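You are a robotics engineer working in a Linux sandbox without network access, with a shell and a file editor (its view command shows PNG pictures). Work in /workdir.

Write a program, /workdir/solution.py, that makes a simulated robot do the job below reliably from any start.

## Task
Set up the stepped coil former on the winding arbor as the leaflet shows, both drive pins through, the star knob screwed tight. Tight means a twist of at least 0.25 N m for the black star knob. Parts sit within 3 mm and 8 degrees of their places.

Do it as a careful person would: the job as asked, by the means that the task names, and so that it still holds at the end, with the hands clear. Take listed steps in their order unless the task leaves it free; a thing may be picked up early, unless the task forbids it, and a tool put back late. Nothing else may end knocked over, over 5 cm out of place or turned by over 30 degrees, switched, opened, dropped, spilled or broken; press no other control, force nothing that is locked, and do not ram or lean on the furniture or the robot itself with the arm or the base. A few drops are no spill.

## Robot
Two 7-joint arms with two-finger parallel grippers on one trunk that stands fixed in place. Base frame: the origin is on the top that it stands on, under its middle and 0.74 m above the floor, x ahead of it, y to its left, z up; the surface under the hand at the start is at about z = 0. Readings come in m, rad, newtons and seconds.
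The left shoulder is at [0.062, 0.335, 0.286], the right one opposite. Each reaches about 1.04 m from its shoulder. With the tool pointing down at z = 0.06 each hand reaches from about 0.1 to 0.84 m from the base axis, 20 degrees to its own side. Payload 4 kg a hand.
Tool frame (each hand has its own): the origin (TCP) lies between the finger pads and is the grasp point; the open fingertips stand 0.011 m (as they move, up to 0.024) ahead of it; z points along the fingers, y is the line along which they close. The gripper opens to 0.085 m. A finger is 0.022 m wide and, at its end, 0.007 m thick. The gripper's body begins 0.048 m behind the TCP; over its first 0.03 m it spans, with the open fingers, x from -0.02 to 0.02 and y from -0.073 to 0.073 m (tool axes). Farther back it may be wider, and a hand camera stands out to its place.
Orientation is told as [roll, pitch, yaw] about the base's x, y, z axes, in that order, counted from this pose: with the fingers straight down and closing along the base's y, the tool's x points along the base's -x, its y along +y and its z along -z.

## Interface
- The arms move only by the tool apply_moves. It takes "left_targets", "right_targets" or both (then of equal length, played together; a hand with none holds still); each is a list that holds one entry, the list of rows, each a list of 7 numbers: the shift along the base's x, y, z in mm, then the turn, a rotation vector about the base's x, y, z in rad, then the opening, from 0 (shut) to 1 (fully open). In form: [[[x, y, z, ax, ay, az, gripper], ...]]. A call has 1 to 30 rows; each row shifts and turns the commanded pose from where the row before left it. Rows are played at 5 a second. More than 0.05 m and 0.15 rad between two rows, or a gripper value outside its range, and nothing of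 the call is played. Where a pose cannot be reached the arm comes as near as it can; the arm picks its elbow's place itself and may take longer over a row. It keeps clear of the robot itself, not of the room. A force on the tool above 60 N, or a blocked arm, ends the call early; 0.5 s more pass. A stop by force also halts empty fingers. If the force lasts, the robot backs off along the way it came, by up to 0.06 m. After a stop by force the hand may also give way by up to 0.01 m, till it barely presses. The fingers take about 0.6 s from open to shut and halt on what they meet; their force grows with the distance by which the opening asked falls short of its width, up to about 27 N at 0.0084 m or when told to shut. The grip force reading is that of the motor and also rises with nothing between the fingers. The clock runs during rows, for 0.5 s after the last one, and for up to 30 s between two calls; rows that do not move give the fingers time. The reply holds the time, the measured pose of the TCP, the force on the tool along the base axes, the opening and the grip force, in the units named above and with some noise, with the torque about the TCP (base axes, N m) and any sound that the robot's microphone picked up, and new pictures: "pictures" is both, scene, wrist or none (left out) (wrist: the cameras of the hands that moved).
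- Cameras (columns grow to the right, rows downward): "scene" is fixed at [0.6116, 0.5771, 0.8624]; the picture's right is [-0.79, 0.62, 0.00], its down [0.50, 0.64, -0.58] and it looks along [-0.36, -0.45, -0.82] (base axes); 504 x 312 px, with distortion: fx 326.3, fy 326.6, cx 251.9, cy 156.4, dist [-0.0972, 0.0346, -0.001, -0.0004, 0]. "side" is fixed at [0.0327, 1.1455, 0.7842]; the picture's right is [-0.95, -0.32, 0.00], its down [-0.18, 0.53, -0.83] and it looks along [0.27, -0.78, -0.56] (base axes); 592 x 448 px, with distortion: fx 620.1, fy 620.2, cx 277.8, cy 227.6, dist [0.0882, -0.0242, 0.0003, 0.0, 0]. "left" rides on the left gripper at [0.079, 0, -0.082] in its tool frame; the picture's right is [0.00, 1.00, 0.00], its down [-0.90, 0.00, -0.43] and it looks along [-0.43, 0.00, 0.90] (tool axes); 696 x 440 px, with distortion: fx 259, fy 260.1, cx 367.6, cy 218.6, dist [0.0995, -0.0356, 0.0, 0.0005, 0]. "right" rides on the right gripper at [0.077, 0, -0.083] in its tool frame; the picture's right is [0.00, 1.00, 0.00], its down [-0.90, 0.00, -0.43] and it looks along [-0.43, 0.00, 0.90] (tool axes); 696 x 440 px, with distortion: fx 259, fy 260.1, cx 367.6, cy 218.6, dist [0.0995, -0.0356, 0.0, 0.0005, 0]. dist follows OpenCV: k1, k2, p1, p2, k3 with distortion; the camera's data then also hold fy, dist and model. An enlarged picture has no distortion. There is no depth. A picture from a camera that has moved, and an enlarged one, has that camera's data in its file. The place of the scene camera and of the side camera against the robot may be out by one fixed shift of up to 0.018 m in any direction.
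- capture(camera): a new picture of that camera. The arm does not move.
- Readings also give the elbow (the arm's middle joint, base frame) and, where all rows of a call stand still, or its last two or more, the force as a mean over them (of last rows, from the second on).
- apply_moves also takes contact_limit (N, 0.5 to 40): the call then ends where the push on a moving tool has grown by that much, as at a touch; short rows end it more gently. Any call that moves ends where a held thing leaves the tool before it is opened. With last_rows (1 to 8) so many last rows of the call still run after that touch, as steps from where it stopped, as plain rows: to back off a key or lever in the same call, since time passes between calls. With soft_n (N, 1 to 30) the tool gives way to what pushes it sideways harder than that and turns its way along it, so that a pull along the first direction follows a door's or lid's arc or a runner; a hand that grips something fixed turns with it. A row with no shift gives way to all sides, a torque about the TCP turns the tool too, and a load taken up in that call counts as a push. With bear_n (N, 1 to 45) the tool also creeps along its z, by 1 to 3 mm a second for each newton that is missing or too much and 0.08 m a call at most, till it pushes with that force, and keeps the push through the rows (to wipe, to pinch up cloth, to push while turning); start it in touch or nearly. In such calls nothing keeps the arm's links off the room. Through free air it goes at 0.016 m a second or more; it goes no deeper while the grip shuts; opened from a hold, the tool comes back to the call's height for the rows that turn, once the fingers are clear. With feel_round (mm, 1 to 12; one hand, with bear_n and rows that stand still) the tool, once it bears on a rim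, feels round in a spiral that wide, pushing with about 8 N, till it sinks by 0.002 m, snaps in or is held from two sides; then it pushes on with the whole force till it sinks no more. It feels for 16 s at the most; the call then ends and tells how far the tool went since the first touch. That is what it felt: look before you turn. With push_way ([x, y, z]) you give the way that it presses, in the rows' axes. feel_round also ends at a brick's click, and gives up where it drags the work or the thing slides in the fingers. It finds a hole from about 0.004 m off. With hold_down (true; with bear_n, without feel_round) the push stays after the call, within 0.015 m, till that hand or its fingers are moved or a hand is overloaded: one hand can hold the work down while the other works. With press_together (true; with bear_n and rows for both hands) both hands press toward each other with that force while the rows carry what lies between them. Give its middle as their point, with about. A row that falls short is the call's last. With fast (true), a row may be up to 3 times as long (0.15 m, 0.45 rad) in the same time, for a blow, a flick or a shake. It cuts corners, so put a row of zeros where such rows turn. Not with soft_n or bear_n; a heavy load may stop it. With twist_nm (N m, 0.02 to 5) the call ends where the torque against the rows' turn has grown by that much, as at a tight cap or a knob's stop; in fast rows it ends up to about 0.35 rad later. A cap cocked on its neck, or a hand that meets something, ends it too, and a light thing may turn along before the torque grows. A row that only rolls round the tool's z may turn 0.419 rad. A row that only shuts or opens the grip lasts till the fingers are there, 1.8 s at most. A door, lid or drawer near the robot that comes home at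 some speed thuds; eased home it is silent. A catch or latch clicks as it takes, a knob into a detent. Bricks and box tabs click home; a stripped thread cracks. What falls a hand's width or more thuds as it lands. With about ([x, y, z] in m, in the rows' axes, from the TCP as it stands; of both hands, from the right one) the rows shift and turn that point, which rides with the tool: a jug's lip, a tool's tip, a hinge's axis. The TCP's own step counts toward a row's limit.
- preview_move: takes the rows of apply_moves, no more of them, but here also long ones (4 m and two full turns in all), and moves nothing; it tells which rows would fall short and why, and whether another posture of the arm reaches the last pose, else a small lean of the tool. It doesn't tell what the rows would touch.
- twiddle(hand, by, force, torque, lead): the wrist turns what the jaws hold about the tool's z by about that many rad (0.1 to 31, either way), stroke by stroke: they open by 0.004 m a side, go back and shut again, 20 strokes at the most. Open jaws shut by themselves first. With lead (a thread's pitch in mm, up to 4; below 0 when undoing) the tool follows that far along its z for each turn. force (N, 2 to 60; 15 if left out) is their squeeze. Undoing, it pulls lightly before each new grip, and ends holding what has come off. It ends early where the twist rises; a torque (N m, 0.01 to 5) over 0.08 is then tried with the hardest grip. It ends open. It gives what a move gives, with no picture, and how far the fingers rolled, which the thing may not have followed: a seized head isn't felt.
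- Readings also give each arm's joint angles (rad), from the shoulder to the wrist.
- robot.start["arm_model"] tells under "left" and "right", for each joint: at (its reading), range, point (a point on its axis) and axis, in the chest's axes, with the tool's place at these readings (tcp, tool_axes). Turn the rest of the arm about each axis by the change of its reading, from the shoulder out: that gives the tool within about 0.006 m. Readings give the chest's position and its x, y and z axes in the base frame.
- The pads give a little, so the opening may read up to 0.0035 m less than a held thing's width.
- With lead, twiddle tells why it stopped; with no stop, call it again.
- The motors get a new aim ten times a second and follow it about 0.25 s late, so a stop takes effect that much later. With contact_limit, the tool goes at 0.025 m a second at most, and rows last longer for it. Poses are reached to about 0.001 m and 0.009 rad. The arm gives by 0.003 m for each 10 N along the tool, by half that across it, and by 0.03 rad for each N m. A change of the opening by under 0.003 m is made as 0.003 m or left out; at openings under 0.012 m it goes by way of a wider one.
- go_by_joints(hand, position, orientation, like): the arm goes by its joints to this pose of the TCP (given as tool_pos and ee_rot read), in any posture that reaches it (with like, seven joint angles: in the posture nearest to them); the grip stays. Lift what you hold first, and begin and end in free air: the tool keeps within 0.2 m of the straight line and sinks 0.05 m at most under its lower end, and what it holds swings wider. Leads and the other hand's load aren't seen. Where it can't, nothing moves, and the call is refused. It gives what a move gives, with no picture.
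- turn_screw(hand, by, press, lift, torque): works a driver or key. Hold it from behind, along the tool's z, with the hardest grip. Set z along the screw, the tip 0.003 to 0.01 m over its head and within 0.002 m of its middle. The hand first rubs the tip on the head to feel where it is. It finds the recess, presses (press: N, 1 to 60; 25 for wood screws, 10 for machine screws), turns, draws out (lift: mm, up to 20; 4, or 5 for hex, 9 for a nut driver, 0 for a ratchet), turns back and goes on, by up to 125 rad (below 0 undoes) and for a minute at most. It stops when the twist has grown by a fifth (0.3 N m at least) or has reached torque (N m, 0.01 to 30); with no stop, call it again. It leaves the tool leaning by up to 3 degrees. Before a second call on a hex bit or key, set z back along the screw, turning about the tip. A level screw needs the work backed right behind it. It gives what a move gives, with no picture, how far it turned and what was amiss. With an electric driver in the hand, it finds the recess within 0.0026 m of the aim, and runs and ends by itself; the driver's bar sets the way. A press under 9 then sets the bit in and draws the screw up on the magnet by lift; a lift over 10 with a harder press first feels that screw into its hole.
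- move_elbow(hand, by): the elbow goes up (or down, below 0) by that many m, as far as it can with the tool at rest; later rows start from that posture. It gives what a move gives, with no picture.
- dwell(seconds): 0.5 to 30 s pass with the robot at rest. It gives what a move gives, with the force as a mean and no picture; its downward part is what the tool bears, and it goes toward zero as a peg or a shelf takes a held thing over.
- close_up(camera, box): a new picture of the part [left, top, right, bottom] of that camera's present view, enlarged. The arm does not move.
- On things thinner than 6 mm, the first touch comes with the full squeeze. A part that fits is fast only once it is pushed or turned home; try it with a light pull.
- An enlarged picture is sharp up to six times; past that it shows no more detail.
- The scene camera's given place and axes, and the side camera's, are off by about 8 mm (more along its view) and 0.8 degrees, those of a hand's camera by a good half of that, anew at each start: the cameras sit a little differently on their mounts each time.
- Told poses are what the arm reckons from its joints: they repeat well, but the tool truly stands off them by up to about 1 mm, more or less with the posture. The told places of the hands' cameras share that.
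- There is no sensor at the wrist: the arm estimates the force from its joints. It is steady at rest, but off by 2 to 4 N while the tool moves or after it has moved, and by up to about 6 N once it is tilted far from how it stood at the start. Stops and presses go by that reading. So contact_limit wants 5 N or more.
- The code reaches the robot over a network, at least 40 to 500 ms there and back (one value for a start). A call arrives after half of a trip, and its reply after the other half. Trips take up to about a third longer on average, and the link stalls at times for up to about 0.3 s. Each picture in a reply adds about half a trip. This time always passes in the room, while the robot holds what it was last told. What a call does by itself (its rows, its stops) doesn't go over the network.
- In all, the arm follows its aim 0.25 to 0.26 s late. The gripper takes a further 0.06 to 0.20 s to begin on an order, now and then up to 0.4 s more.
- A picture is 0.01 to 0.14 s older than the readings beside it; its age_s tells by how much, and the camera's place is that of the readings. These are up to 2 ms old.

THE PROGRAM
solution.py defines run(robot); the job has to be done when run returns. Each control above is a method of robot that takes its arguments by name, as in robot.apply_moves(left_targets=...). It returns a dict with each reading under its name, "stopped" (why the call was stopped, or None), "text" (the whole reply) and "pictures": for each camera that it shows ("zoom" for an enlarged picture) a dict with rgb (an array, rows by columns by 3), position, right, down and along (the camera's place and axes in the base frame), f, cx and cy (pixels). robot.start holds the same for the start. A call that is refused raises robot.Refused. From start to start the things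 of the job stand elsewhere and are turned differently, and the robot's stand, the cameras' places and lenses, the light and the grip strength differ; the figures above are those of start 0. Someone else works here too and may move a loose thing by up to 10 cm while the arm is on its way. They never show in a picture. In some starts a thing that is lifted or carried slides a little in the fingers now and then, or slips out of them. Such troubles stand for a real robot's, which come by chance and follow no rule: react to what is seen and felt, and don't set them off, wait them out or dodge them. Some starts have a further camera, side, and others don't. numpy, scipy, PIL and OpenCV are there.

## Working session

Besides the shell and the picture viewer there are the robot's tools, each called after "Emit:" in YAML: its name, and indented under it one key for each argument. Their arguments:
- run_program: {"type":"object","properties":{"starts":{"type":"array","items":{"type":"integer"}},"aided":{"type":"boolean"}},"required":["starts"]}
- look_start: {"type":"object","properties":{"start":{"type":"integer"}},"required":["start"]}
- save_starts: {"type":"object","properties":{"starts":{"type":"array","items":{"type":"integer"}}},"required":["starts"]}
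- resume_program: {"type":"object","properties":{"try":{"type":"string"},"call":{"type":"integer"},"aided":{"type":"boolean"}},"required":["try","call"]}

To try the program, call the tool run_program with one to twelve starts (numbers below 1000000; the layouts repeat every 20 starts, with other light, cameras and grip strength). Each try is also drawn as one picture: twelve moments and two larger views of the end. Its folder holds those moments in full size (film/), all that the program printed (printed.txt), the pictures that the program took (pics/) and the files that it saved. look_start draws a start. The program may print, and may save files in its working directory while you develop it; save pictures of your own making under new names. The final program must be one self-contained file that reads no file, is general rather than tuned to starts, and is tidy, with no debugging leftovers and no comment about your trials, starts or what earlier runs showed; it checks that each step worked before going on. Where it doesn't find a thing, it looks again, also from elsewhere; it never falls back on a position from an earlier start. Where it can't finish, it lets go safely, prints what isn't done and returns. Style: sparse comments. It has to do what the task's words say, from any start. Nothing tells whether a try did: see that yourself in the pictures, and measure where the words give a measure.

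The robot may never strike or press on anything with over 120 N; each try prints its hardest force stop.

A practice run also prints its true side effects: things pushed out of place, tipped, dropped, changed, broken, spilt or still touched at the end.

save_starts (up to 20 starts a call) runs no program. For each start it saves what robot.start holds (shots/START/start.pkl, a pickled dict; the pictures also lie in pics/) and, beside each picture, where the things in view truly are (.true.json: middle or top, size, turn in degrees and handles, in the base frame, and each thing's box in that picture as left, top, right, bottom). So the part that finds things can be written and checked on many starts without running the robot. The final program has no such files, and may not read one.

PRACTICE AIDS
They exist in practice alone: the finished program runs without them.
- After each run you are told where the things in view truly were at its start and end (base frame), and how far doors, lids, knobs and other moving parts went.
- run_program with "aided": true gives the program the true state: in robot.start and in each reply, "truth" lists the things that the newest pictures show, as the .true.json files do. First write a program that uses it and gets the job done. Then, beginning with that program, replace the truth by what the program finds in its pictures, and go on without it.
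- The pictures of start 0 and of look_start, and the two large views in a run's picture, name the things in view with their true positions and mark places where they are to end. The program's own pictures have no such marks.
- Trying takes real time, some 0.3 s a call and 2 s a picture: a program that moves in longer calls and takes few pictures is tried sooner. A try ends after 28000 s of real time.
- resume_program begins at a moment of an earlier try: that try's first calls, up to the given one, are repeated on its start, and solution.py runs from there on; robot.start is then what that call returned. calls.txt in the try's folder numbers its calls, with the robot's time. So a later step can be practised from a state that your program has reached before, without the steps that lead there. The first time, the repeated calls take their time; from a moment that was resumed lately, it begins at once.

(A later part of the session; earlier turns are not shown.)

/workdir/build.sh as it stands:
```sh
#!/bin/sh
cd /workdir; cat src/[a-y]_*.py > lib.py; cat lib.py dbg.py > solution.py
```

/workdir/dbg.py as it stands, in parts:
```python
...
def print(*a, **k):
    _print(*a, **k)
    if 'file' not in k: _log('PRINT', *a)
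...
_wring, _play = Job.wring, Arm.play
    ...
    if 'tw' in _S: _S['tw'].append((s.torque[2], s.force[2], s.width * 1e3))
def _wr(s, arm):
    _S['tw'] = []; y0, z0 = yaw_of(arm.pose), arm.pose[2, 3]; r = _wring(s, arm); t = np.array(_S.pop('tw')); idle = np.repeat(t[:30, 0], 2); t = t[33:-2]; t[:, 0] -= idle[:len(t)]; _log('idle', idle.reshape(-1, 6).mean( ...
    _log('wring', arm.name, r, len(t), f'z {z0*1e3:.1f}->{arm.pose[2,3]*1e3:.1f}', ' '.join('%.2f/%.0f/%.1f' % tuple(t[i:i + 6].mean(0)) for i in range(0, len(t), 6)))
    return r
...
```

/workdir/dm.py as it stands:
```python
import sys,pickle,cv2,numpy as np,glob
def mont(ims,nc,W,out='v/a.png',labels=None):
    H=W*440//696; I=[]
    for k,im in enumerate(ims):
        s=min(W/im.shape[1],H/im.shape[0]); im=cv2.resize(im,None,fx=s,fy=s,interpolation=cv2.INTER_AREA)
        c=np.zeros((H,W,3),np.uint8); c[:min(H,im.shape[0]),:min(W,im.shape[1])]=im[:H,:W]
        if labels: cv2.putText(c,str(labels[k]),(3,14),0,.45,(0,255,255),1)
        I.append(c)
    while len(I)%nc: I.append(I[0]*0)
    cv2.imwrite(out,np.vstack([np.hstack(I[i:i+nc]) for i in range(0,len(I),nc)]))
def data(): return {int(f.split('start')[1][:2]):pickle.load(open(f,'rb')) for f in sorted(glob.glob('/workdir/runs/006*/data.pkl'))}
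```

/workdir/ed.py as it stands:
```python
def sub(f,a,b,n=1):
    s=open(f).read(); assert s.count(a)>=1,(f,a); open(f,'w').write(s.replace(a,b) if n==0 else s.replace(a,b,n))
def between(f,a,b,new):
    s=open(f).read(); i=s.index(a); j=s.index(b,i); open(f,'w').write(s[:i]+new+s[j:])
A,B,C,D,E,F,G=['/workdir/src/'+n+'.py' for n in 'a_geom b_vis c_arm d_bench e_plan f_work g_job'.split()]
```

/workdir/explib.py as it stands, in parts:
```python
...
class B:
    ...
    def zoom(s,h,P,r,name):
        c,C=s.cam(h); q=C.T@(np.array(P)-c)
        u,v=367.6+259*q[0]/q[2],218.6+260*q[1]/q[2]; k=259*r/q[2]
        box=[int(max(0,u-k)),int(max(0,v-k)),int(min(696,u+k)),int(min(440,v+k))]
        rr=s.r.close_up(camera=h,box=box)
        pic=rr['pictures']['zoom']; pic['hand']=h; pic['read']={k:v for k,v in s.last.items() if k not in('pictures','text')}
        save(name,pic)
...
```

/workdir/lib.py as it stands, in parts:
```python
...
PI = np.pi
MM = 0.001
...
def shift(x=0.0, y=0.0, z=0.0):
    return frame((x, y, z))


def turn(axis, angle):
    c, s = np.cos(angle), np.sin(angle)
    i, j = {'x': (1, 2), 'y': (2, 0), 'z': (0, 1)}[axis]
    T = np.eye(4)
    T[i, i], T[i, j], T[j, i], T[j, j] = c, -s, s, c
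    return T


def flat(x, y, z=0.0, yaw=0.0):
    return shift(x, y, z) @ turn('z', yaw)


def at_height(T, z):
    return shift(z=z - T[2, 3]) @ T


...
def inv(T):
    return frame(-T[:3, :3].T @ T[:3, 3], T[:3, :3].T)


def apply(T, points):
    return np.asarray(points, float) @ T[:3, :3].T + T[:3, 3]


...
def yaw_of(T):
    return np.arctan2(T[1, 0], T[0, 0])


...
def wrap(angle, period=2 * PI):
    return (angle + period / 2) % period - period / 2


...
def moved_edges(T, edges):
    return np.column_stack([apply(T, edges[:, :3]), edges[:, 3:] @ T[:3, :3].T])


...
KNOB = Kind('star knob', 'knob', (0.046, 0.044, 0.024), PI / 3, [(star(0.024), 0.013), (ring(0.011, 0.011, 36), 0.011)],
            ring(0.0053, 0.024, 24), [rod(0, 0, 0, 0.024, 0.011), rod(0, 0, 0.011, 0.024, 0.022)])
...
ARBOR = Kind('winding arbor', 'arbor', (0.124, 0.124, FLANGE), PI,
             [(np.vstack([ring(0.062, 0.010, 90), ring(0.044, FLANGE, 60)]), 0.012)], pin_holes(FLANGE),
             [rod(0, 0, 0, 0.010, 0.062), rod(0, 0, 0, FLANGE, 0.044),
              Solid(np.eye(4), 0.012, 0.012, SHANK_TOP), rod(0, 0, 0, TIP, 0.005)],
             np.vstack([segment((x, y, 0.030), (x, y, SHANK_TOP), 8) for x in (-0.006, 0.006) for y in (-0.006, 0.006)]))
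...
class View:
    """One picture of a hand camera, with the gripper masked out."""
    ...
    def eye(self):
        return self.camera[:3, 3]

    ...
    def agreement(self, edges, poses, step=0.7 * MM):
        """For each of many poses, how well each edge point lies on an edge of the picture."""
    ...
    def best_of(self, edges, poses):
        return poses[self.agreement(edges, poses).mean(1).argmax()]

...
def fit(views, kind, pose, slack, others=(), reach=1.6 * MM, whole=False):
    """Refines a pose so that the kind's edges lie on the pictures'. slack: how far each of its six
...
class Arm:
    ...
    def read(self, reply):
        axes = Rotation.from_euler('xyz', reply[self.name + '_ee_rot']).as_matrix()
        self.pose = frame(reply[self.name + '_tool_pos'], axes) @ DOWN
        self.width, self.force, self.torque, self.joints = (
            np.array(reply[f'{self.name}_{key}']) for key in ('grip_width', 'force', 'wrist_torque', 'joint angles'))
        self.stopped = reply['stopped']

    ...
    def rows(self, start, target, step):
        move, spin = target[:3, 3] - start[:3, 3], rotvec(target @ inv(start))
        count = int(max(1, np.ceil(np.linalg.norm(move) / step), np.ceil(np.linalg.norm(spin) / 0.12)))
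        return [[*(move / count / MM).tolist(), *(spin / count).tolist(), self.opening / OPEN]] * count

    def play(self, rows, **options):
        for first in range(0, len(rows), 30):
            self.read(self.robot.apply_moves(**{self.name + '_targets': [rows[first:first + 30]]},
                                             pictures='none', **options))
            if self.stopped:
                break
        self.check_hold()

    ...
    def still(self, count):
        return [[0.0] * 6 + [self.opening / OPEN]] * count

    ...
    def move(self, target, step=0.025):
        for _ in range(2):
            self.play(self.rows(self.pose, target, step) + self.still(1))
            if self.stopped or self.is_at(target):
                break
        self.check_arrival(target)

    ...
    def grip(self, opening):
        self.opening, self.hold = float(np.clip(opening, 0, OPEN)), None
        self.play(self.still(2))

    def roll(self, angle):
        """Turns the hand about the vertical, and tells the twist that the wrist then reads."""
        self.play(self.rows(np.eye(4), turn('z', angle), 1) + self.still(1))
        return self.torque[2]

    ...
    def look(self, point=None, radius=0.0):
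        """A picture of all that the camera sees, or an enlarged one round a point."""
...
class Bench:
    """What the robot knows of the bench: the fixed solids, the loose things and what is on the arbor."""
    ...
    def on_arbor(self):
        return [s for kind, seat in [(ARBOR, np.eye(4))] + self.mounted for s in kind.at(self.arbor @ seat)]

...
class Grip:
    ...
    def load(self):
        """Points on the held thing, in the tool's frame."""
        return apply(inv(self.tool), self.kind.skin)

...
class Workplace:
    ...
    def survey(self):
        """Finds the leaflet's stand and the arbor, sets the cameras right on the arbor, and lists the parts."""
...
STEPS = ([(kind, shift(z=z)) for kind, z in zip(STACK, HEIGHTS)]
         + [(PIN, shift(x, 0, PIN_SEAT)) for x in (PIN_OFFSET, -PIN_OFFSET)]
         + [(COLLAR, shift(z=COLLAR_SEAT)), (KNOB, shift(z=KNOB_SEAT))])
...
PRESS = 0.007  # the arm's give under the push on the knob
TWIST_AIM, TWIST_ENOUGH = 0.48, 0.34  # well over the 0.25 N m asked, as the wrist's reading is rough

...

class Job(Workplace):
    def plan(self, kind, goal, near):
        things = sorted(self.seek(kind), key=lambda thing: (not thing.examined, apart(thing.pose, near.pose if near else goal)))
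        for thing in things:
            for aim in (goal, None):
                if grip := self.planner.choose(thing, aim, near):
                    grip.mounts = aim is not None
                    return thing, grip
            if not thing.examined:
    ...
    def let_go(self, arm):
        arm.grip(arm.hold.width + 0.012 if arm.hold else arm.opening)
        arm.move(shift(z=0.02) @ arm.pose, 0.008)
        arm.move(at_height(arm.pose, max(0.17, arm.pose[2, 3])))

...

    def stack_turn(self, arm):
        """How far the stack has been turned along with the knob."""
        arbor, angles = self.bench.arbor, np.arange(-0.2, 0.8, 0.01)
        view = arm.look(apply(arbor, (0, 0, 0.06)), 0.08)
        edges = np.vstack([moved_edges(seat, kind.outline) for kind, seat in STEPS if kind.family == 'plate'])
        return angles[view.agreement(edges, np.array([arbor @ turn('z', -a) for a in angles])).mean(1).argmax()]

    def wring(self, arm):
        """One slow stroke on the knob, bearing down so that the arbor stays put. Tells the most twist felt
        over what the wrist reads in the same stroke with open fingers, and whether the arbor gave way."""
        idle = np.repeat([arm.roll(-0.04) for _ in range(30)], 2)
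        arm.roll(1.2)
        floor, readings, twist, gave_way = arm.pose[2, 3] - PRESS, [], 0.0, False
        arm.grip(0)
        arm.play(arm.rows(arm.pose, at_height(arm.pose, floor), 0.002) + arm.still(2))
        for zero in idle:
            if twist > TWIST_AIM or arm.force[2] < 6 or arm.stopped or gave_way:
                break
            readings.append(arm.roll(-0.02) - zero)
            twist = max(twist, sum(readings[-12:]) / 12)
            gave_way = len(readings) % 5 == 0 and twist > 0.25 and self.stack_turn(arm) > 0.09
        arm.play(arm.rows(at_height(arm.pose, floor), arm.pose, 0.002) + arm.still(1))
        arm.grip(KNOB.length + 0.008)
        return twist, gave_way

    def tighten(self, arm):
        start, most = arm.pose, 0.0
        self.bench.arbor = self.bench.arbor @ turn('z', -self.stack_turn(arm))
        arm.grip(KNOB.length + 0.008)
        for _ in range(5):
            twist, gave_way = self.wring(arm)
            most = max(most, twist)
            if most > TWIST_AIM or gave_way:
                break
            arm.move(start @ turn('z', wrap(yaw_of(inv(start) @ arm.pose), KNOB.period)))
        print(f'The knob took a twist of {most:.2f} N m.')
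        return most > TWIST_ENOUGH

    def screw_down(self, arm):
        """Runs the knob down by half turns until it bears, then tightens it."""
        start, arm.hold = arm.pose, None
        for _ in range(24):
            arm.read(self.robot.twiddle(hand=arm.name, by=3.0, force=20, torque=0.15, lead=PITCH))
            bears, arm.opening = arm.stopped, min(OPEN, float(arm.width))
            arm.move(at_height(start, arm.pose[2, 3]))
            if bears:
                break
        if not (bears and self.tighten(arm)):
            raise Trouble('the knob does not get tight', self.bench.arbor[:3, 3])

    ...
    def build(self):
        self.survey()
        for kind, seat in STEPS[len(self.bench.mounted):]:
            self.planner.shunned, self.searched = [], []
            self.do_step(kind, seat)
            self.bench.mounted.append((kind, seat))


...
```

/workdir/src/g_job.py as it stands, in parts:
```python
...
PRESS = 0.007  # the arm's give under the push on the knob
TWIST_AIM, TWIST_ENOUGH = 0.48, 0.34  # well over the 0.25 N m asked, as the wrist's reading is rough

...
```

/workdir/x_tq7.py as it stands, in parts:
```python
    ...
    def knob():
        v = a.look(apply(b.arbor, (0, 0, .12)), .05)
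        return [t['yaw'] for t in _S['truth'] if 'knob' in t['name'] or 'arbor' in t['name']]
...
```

```bash
cd /workdir && python - <<'EOF'
from ed import *
between(G, "    def stack_turn(self", "    def screw_down(self", '''    def stack_turn(self, arm):
        """How far the stack has been turned along with the knob."""
        bench, angles = self.bench, np.arange(-0.1, 0.6, 0.01)
        view = arm.look(apply(bench.arbor, (0, 0, 0.06)), 0.08)
        arbor = fit([view], ARBOR, bench.arbor, (3 * MM, 3 * MM, MM, 0, 0, 0), bench.on_arbor(), 2.5 * MM)[0]
        edges = np.vstack([moved_edges(seat, kind.outline) for kind, seat in STEPS if kind.family == 'plate'])
        return angles[view.agreement(edges, np.array([arbor @ turn('z', -a) for a in angles]), MM).mean(1).argmax()]

    def wring(self, arm, twists):
        """One slow stroke on the knob, bearing down so that the arbor stays put. Adds to twists what the wrist
        reads over the same stroke with open fingers, and tells whether the tightening is to end."""
        idle = np.repeat([arm.roll(-0.04) for _ in range(30)], 2)
        arm.roll(1.2)
        floor, done = arm.pose[2, 3] - PRESS, False
        arm.grip(0)
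        arm.play(arm.rows(arm.pose, at_height(arm.pose, floor), 0.002) + arm.still(2))
        for zero in idle:
            if done or arm.stopped or arm.force[2] < 5:
                break
            twists.append(arm.roll(-0.02) - zero)
            twist = most_twist(twists)
            done = twist > TWIST_AIM or len(twists) % 6 == 0 and twist > 0.25 and self.stack_turn(arm) > 0.14
        arm.play(arm.rows(at_height(arm.pose, floor), arm.pose, 0.002) + arm.still(1))
        arm.grip(KNOB.length + 0.008)
        return done

    def tighten(self, arm):
        start, twists = arm.pose, [0.0]
        arm.grip(KNOB.length + 0.008)
        for _ in range(8):
            if self.wring(arm, twists):
                break
            arm.move(start @ turn('z', wrap(yaw_of(inv(start) @ arm.pose), KNOB.period)))
        print(f'The knob took a twist of {most_twist(twists):.2f} N m.')
        return most_twist(twists) > TWIST_ENOUGH

''')
sub(G, '''class Job(Workplace):''', '''def most_twist(readings):
    """The highest running mean of the wrist's readings, which are too rough to go by singly."""
    return np.convolve(readings, np.ones(12) / 12).max()


class Job(Workplace):''')
sub(G, "  # well over the 0.25 N m asked, as the wrist's reading is rough", "  # N m, with a margin over the 0.25 asked")
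sub('/workdir/dbg.py', "def _wr(s, arm):", "def _wr(s, arm, tws):")
sub('/workdir/dbg.py', "_wring(s, arm)", "_wring(s, arm, tws)")
open('mk.py','w').write('''import sys,os,pickle,zlib,base64
import numpy as np
from lib import *
# mk.py start call x y hand : resume at the tightening of a run made without hooks
st,call,x,y,hand=int(sys.argv[1]),int(sys.argv[2]),float(sys.argv[3]),float(sys.argv[4]),int(sys.argv[5])
class R: start=pickle.load(open(f'shots/{st}/start.pkl','rb'))
arms=[Arm(R,'right'),Arm(R,'left')]
b=Bench(flat(x,y,0,-PI/2),flat(.6,0,0,0))
enc=lambda v:('S',v.pose,v.size,v.corner) if isinstance(v,Solid) else [enc(x) for x in v] if isinstance(v,list) else v
s=dict(arms=[dict(model=a.model,chest=a.chest,mount=a.mount,fix=a.fix,grey=np.ones(3)*4.5,lens={**a.lens,'rgb':np.zeros(a.lens['rgb'].shape,np.uint8)}) for a in arms],bench={k:enc(v) for k,v in vars(b).items() if k not in('things','mounted')},things=[],mounted=[(k.name,p) for k,p in STEPS[:10]])
os.system('sh build.sh')
open('solution.py','a').write(f"""
_RESUME=({call},{base64.b64encode(zlib.compress(pickle.dumps(s)))!r})
def _test(robot):
    job = Job(robot); job.survey(); a = min(job.arms, key=lambda a: a.pose[2, 3]); job.tighten(a); job.let_go(a); a.look(job.bench.arbor[:3, 3], .1)
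""")
''')
EOF
sh build.sh; for s in 300 303 309; do grep -n twiddle runs/044_start$s/calls.txt | tail -2; done
```

```text
412:412 930.4 s twiddle
414:414 952.5 s twiddle
415:415 828.9 s twiddle
496:496 945.0 s twiddle
476:476 1056.5 s twiddle
478:478 1078.6 s twiddle
```

```bash
cd /workdir && sed -i 's/TWIST_AIM, TWIST_ENOUGH = 0.48, 0.34/TWIST_AIM, TWIST_ENOUGH = 0.48, 0.36/' src/g_job.py && sh build.sh && python mk.py 309 479 0.32 -0.01 0 && sed -n 478,481p runs/044_start309/calls.txt
```

```text
478 1078.6 s twiddle
479 1081.1 s apply_moves
480 1081.5 s close_up
481 1083.2 s apply_moves
```

Emit:
resume_program:
  try: "044_start309"
  call: 479
  aided: true

```text
start 309: the program ran to its end; ended at 1256 s after 132 calls; force stops 0; side effects: none; picture: runs/046_start309/film.png
truly, at the start (base frame, m): large cheek plate middle [0.257, 0.145, 0.019], turned -84.0 degrees; large former block middle [0.318, -0.267, 0.007], turned 44.0 degrees; large cheek plate middle [0.33, 0.298, 0.019], turned -84.0 degrees; medium former block middle [0.378, -0.448, 0.007], turned 170.0 degrees; medium cheek plate middle [0.241, 0.288, 0.019], turned -84.0 degrees; small former block middle [0.093, -0.161, 0.007], turned -18.0 degrees; small cheek plate middle [0.347, 0.155, 0.019], turned -84.0 degrees; red-headed drive pin middle [0.4, -0.163, 0.046], turned -90.0 degrees; red-headed drive pin middle [0.4, -0.207, 0.046], turned -90.0 degrees; brass collar middle [0.413, -0.004, 0.008], turned -166.0 degrees; black star knob middle [0.358, -0.376, 0.012], turned 152.0 degrees; small blue-ended wire reel middle [0.645, 0.42, 0.031], turned -90.0 degrees; small black-ended wire reel middle [0.66, 0.52, 0.04], turned -90.0 degrees; coil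 former leaflet middle [0.605, 0.002, 0.133], turned -84.0 degrees; winding arbor middle [0.32, -0.01, 0.058], turned -90.0 degrees; ribbed plywood board middle [0.294, 0.221, 0.008], turned -84.0 degrees
truly, at the end (base frame, m): large cheek plate middle [0.32, -0.01, 0.024], turned -91.0 degrees; large former block middle [0.32, -0.01, 0.034], turned 89.0 degrees; large cheek plate middle [0.32, -0.01, 0.043], turned -91.0 degrees; medium former block middle [0.32, -0.01, 0.053], turned -91.0 degrees; medium cheek plate middle [0.32, -0.01, 0.062], turned -92.0 degrees; small former block middle [0.32, -0.01, 0.072], turned -91.0 degrees; small cheek plate middle [0.32, -0.01, 0.081], turned -92.0 degrees; red-headed drive pin middle [0.321, 0.011, 0.056], turned -61.0 degrees; red-headed drive pin middle [0.32, -0.031, 0.056], turned -31.0 degrees; brass collar middle [0.32, -0.01, 0.092], turned -107.0 degrees; black star knob middle [0.32, -0.01, 0.112], turned -77.0 degrees; winding arbor middle [0.32, -0.01, 0.058], turned -91.0 degrees; ribbed plywood board middle [0.294, 0.221, 0.008], turned -84.0 degrees; coil former leaflet middle [0.605, 0.002, 0.133], turned -84.0 degrees
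The knob took a twist of 0.48 N m.
```

```bash
cd /workdir; r=$(ls runs | tail -1); grep -a "wring\|idle" runs/$r/log.txt | cut -c1-260;  grep -a "stack_turn [-0-9]" runs/$r/log.txt | awk '{printf "%s %s%s  ", $3,$4,$5}'
```

```text
[539|1162] idle [0.07, 0.05, 0.02, 0.01, -0.0, -0.04, 0.02, -0.02, 0.0, 0.04]
[539|1162] wring right False 23 z 130.9->125.5 0.13/12/44.0 0.24/10/44.0 0.23/8/43.8 0.21/6/43.4
[607|1251] idle [-0.0, 0.02, 0.06, 0.0, 0.07, 0.09, 0.03, 0.0, 0.06, -0.03]
[607|1251] wring right True 29 z 131.2->126.0 0.19/12/42.7 0.35/11/42.5 0.37/9/42.8 0.50/8/42.8 0.46/7/43.3
1.1 [-64.0,-90.0]  -3.4 [-70.0,-91.0]  5.7 [-75.0,-91.0]  
```

```bash
cd /workdir && cat > t31.py <<'EOF'
import sys,glob,json,cv2,numpy as np,time
from lib import *
R={300:(.32,.09),302:(.32,-.01),303:(.32,-.11),304:(.37,.04),305:(.37,-.11),307:(.32,-.01),309:(.32,-.01),310:(.37,-.06),312:(.37,-.06),319:(.32,-.06)}
plates=np.vstack([moved_edges(seat,kind.outline) for kind,seat in STEPS if kind.family=='plate'])
res={}
for s,xy in R.items():
    for f in sorted(glob.glob(f'runs/044_start{s}/pics/*zoom.png'))[-12:]:
        p=json.load(open(f[:-3]+'json'))
        if np.linalg.norm(np.array(p['position'][:2])-xy)>.1 or not .2<p['position'][2]<.222: continue
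        p['rgb']=cv2.imread(f)[:,:,::-1].copy(); v=View(p,np.eye(4),shift(5,5,5),.044)
        b=Bench(flat(*xy,0,-PI/2),flat(.6,0)); b.mounted=STEPS[:10]
        for off in (0,.2):
            A0=b.arbor@turn('z',off)
            A=fit([v],ARBOR,A0,(3*MM,3*MM,MM,0,0,0),b.on_arbor(),2.5*MM)[0]
            for name,base,g,E in (('fit',A,[0],plates),('grid3',A0,(-3,-1.5,0,1.5,3),plates),('fit+grid2',A,(-2,-1,0,1,2),plates),('fit+grid3',A,(-3,-1.5,0,1.5,3),plates)):
                P=list(itertools.product(g,g,np.arange(-.1,.5,.015)))
                T=v.best_of(E,np.array([base@flat(x*MM,y*MM,0,-a) for x,y,a in P]))
                res.setdefault((name,off),[]).append(np.degrees(-yaw_of(inv(A0)@T)-off))
for k,r in res.items(): print(k,len(r),np.percentile(r,[0,5,50,95,100]).round(1))
EOF
python t31.py
```

```text
('fit', 0) 71 [-5.7 -5.7  2.  13.2 20.1]
('grid3', 0) 71 [-5.7 -5.7  1.1  6.3  9.7]
('fit+grid2', 0) 71 [-5.7 -5.3  1.1  9.7 14.9]
('fit+grid3', 0) 71 [-5.7 -5.7  1.1  7.2 13.2]
('fit', 0.2) 71 [-17.2 -12.9   0.9  12.9  14.6]
('grid3', 0.2) 71 [-12.9  -6.4   0.9   6.9  11.2]
('fit+grid2', 0.2) 71 [-17.2 -13.3   0.9   9.5  13.8]
('fit+grid3', 0.2) 71 [-12.9  -9.9   1.7   7.7  13.8]
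```

```bash
cd /workdir && python - <<'EOF'
s=open('t31.py').read()
a=s.index("            A=fit(");b=s.index("for k,r in res")
s=s[:a]+'''            for name,g,E in (('g3',(-3,-1.5,0,1.5,3),plates),('g3+disc',(-3,-1.5,0,1.5,3),np.vstack([plates,ARBOR.outline])),('g4.5',np.arange(-4.5,5,1.5),plates)):
                t0=time.process_time()
                P=list(itertools.product(g,g,g,np.arange(-.1,.4,.025)))
                T=v.best_of(E[::3],np.array([A0@flat(x*MM,y*MM,z*MM,-a) for x,y,z,a in P]))
                res.setdefault((name,off),[]).append(np.degrees(-yaw_of(inv(A0)@T)-off)); res.setdefault((name,'cpu'),[]).append(time.process_time()-t0)
'''+s[b:]
open('t32.py','w').write(s)
EOF
python t32.py
```

```text
('g3', 0) 71 [-5.7 -5.7  1.4 10.  20.1]
('g3', 'cpu') 142 [0.1 0.1 0.1 0.1 0.1]
('g3+disc', 0) 71 [-5.7 -5.7  1.4 10.7 18.6]
('g3+disc', 'cpu') 142 [0.1 0.1 0.2 0.2 0.2]
('g4.5', 0) 71 [-5.7 -5.   1.4  7.2 11.5]
('g4.5', 'cpu') 142 [0.3 0.3 0.3 0.3 0.4]
('g3', 0.2) 71 [-15.8 -12.2   1.4   7.2  10. ]
('g3+disc', 0.2) 71 [-14.3 -10.7   1.4   7.2  10. ]
('g4.5', 0.2) 71 [-17.2  -7.2   1.4   4.3   5.7]
```

```bash
cd /workdir && cat dv.py; cat > t33.py <<'EOF'
import sys,glob,time
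from dv import *
R={'038_start100':(.32,.09),'039_start201':(.32,.04),'039_start206':(.37,.04),'039_start208':(.37,.04),'039_start211':(.37,.04),'039_start213':(.37,.04),'039_start216':(.37,-.11),'040_start216':(.37,-.11),'043_start216':(.37,-.11)}
plates=np.vstack([moved_edges(seat,kind.outline) for kind,seat in STEPS if kind.family=='plate'])
res={}; rng=np.random.default_rng(0)
for r,xy in R.items():
    for f in sorted(glob.glob(f'runs/{r}/v*stack_turn.pkl')):
        d=pickle.load(open(f,'rb')); p={**d['pic'],'rgb':cv2.imdecode(d['pic']['rgb'],1)}
        v=View(p,d['fix'],d['tool'],d['opening'],d['grey'])
        for off in (0,0,.2):
            b=Bench(flat(*xy+rng.uniform(-1.5,1.5,2)*MM,0,-PI/2+off),flat(.6,0)); b.mounted=STEPS[:10]; A0=b.arbor
            A=fit([v],ARBOR,A0,(3*MM,3*MM,MM,0,0,0),b.on_arbor(),2.5*MM)[0]
            G=(-3,-2,-1,0,1,2,3)
            for name,base,g in (('plain',A0,[0]),('fit',A,[0]),('grid',A0,G),('fit+grid',A,(-1,0,1))):
                P=list(itertools.product(g,g,np.arange(-.1,.4,.015)))
                T=v.best_of(plates,np.array([base@flat(x*MM,y*MM,0,-a) for x,y,a in P]))
                res.setdefault((name,off),[]).append(np.degrees(-yaw_of(inv(A0)@T)-off))
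for k,r in res.items(): print(k,len(r),np.percentile(r,[0,5,50,95,100]).round(1))
EOF
python t33.py
```

```text
from lib import *
import pickle,glob
from dm import mont
np.set_printoptions(precision=2,suppress=True,linewidth=170)
KINDS={k.name:k for k in LOOSE}
def load(run,n):
    f=glob.glob(f'/workdir/runs/{run}*/v{n:03d}*.pkl')[0]; d=pickle.load(open(f,'rb'))
    d['pic']['rgb']=cv2.imdecode(d['pic']['rgb'],1); v=View(d['pic'],d['fix'],d['tool'],d['opening'],d['grey']); v.d=d; v.name=f.split('/')[-1][:-4]
    return v
def draw(v,E,solids=(),s=1,col=(0,255,0),im=None,gain=1):
    if im is None: im=cv2.resize(np.clip(v.rgb*gain,0,255).astype(np.uint8)[:,:,::-1],None,fx=s,fy=s,interpolation=cv2.INTER_CUBIC)
    if len(E):
      E=E[v.shows(E[:,:3],solids)]
      for u in v.project(E[:,:3]): cv2.circle(im,tuple(np.round(((u+.5)*s-.5)*16).astype(int).tolist()),14,col,-1,cv2.LINE_AA,4)
    return im
def crop(v,p,r,s=1,im=None,gain=1):
    if im is None: im=draw(v,[],s=s,gain=gain)
    u=(v.project(np.array(p))*s).astype(int); r*=s
    return im[max(0,u[1]-r):u[1]+r,max(0,u[0]-r):u[0]+r]
import zlib,types
def state(run,call):
    f=max(f for f in glob.glob(f'/workdir/runs/{run}/state*.z') if int(f[-6:-2])<=call); st=pickle.loads(zlib.decompress(open(f,'rb').read()))
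    def dec(v): return Solid(v[1], *v[2], v[3]) if isinstance(v, tuple) and v[0] == 'S' else [dec(x) for x in v] if isinstance(v, list) else v
    job=Job(types.SimpleNamespace(start=pickle.load(open('/workdir/shots/0/start.pkl','rb'))))
    for a,d in zip(job.arms,st['arms']): vars(a).update(d)
    job.bench=Bench(st['bench']['arbor'],np.eye(4)); vars(job.bench).update({k:dec(v) for k,v in st['bench'].items()})
    job.bench.things=[Thing(KINDS[t[0]],*t[1:]) for t in st['things']]; job.bench.mounted=[(KINDS[n],s) for n,s in st['mounted']]
    job.planner=Planner(job.arms,job.bench); return job
('plain', 0) 94 [-5.7 -3.2  1.1  6.3 10.6]
('fit', 0) 94 [-0.6  0.3  0.3  2.   2.9]
('grid', 0) 94 [-1.4 -0.6  0.3  2.   3.7]
('fit+grid', 0) 94 [-0.6 -0.6  0.3  2.   2.9]
('plain', 0.2) 47 [-1.7 -0.9  0.9  4.3  8.6]
('fit', 0.2) 47 [-0.9 -0.   0.9  1.7  3.4]
('grid', 0.2) 47 [-0.9 -0.   0.9  2.6  3.4]
('fit+grid', 0.2) 47 [-0.9 -0.   0.9  2.3  3.4]
```

```bash
cd /workdir && python - <<'EOF'
from ed import *
sub(G, "self.stack_turn(arm) > 0.14", "self.stack_turn(arm) > 0.12")
sub(G, """        return angles[view.agreement(edges, np.array([arbor @ turn('z', -a) for a in angles]), MM).mean(1).argmax()]""",
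"""        return angles[view.agreement(edges, np.array([arbor @ turn('z', -a) for a in angles])).mean(1).argmax()]""")
sub(G, """Adds to twists what the wrist
        reads over the same stroke with open fingers, and tells whether the tightening is to end.\"\"\"""",
"""Adds the wrist's readings
        to twists, less those of the same stroke with open fingers, and tells whether the tightening is to end.\"\"\"""")
EOF
sh build.sh && cp lib.py solution.py && cp lib.py old/lib_final2.py && python -c "import runpy; runpy.run_path('solution.py')" && sed -n '/def stack_turn/,/def install/p' solution.py
```

```text
    def stack_turn(self, arm):
        """How far the stack has been turned along with the knob."""
        bench, angles = self.bench, np.arange(-0.1, 0.6, 0.01)
        view = arm.look(apply(bench.arbor, (0, 0, 0.06)), 0.08)
        arbor = fit([view], ARBOR, bench.arbor, (3 * MM, 3 * MM, MM, 0, 0, 0), bench.on_arbor(), 2.5 * MM)[0]
        edges = np.vstack([moved_edges(seat, kind.outline) for kind, seat in STEPS if kind.family == 'plate'])
        return angles[view.agreement(edges, np.array([arbor @ turn('z', -a) for a in angles])).mean(1).argmax()]

    def wring(self, arm, twists):
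        """One slow stroke on the knob, bearing down so that the arbor stays put. Adds the wrist's readings
        to twists, less those of the same stroke with open fingers, and tells whether the tightening is to end."""
        idle = np.repeat([arm.roll(-0.04) for _ in range(30)], 2)
        arm.roll(1.2)
        floor, done = arm.pose[2, 3] - PRESS, False
        arm.grip(0)
        arm.play(arm.rows(arm.pose, at_height(arm.pose, floor), 0.002) + arm.still(2))
        for zero in idle:
            if done or arm.stopped or arm.force[2] < 5:
                break
            twists.append(arm.roll(-0.02) - zero)
            twist = most_twist(twists)
            done = twist > TWIST_AIM or len(twists) % 6 == 0 and twist > 0.25 and self.stack_turn(arm) > 0.12
        arm.play(arm.rows(at_height(arm.pose, floor), arm.pose, 0.002) + arm.still(1))
        arm.grip(KNOB.length + 0.008)
        return done

    def tighten(self, arm):
        start, twists = arm.pose, [0.0]
        arm.grip(KNOB.length + 0.008)
        for _ in range(8):
            if self.wring(arm, twists):
                break
            arm.move(start @ turn('z', wrap(yaw_of(inv(start) @ arm.pose), KNOB.period)))
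        print(f'The knob took a twist of {most_twist(twists):.2f} N m.')
        return most_twist(twists) > TWIST_ENOUGH

    def screw_down(self, arm):
        """Runs the knob down by half turns until it bears, then tightens it."""
        start, arm.hold = arm.pose, None
        for _ in range(24):
            arm.read(self.robot.twiddle(hand=arm.name, by=3.0, force=20, torque=0.15, lead=PITCH))
            bears, arm.opening = arm.stopped, min(OPEN, float(arm.width))
            arm.move(at_height(start, arm.pose[2, 3]))
            if bears:
                break
        if not (bears and self.tighten(arm)):
            raise Trouble('the knob does not get tight', self.bench.arbor[:3, 3])

    def install(self, kind, seat):
```

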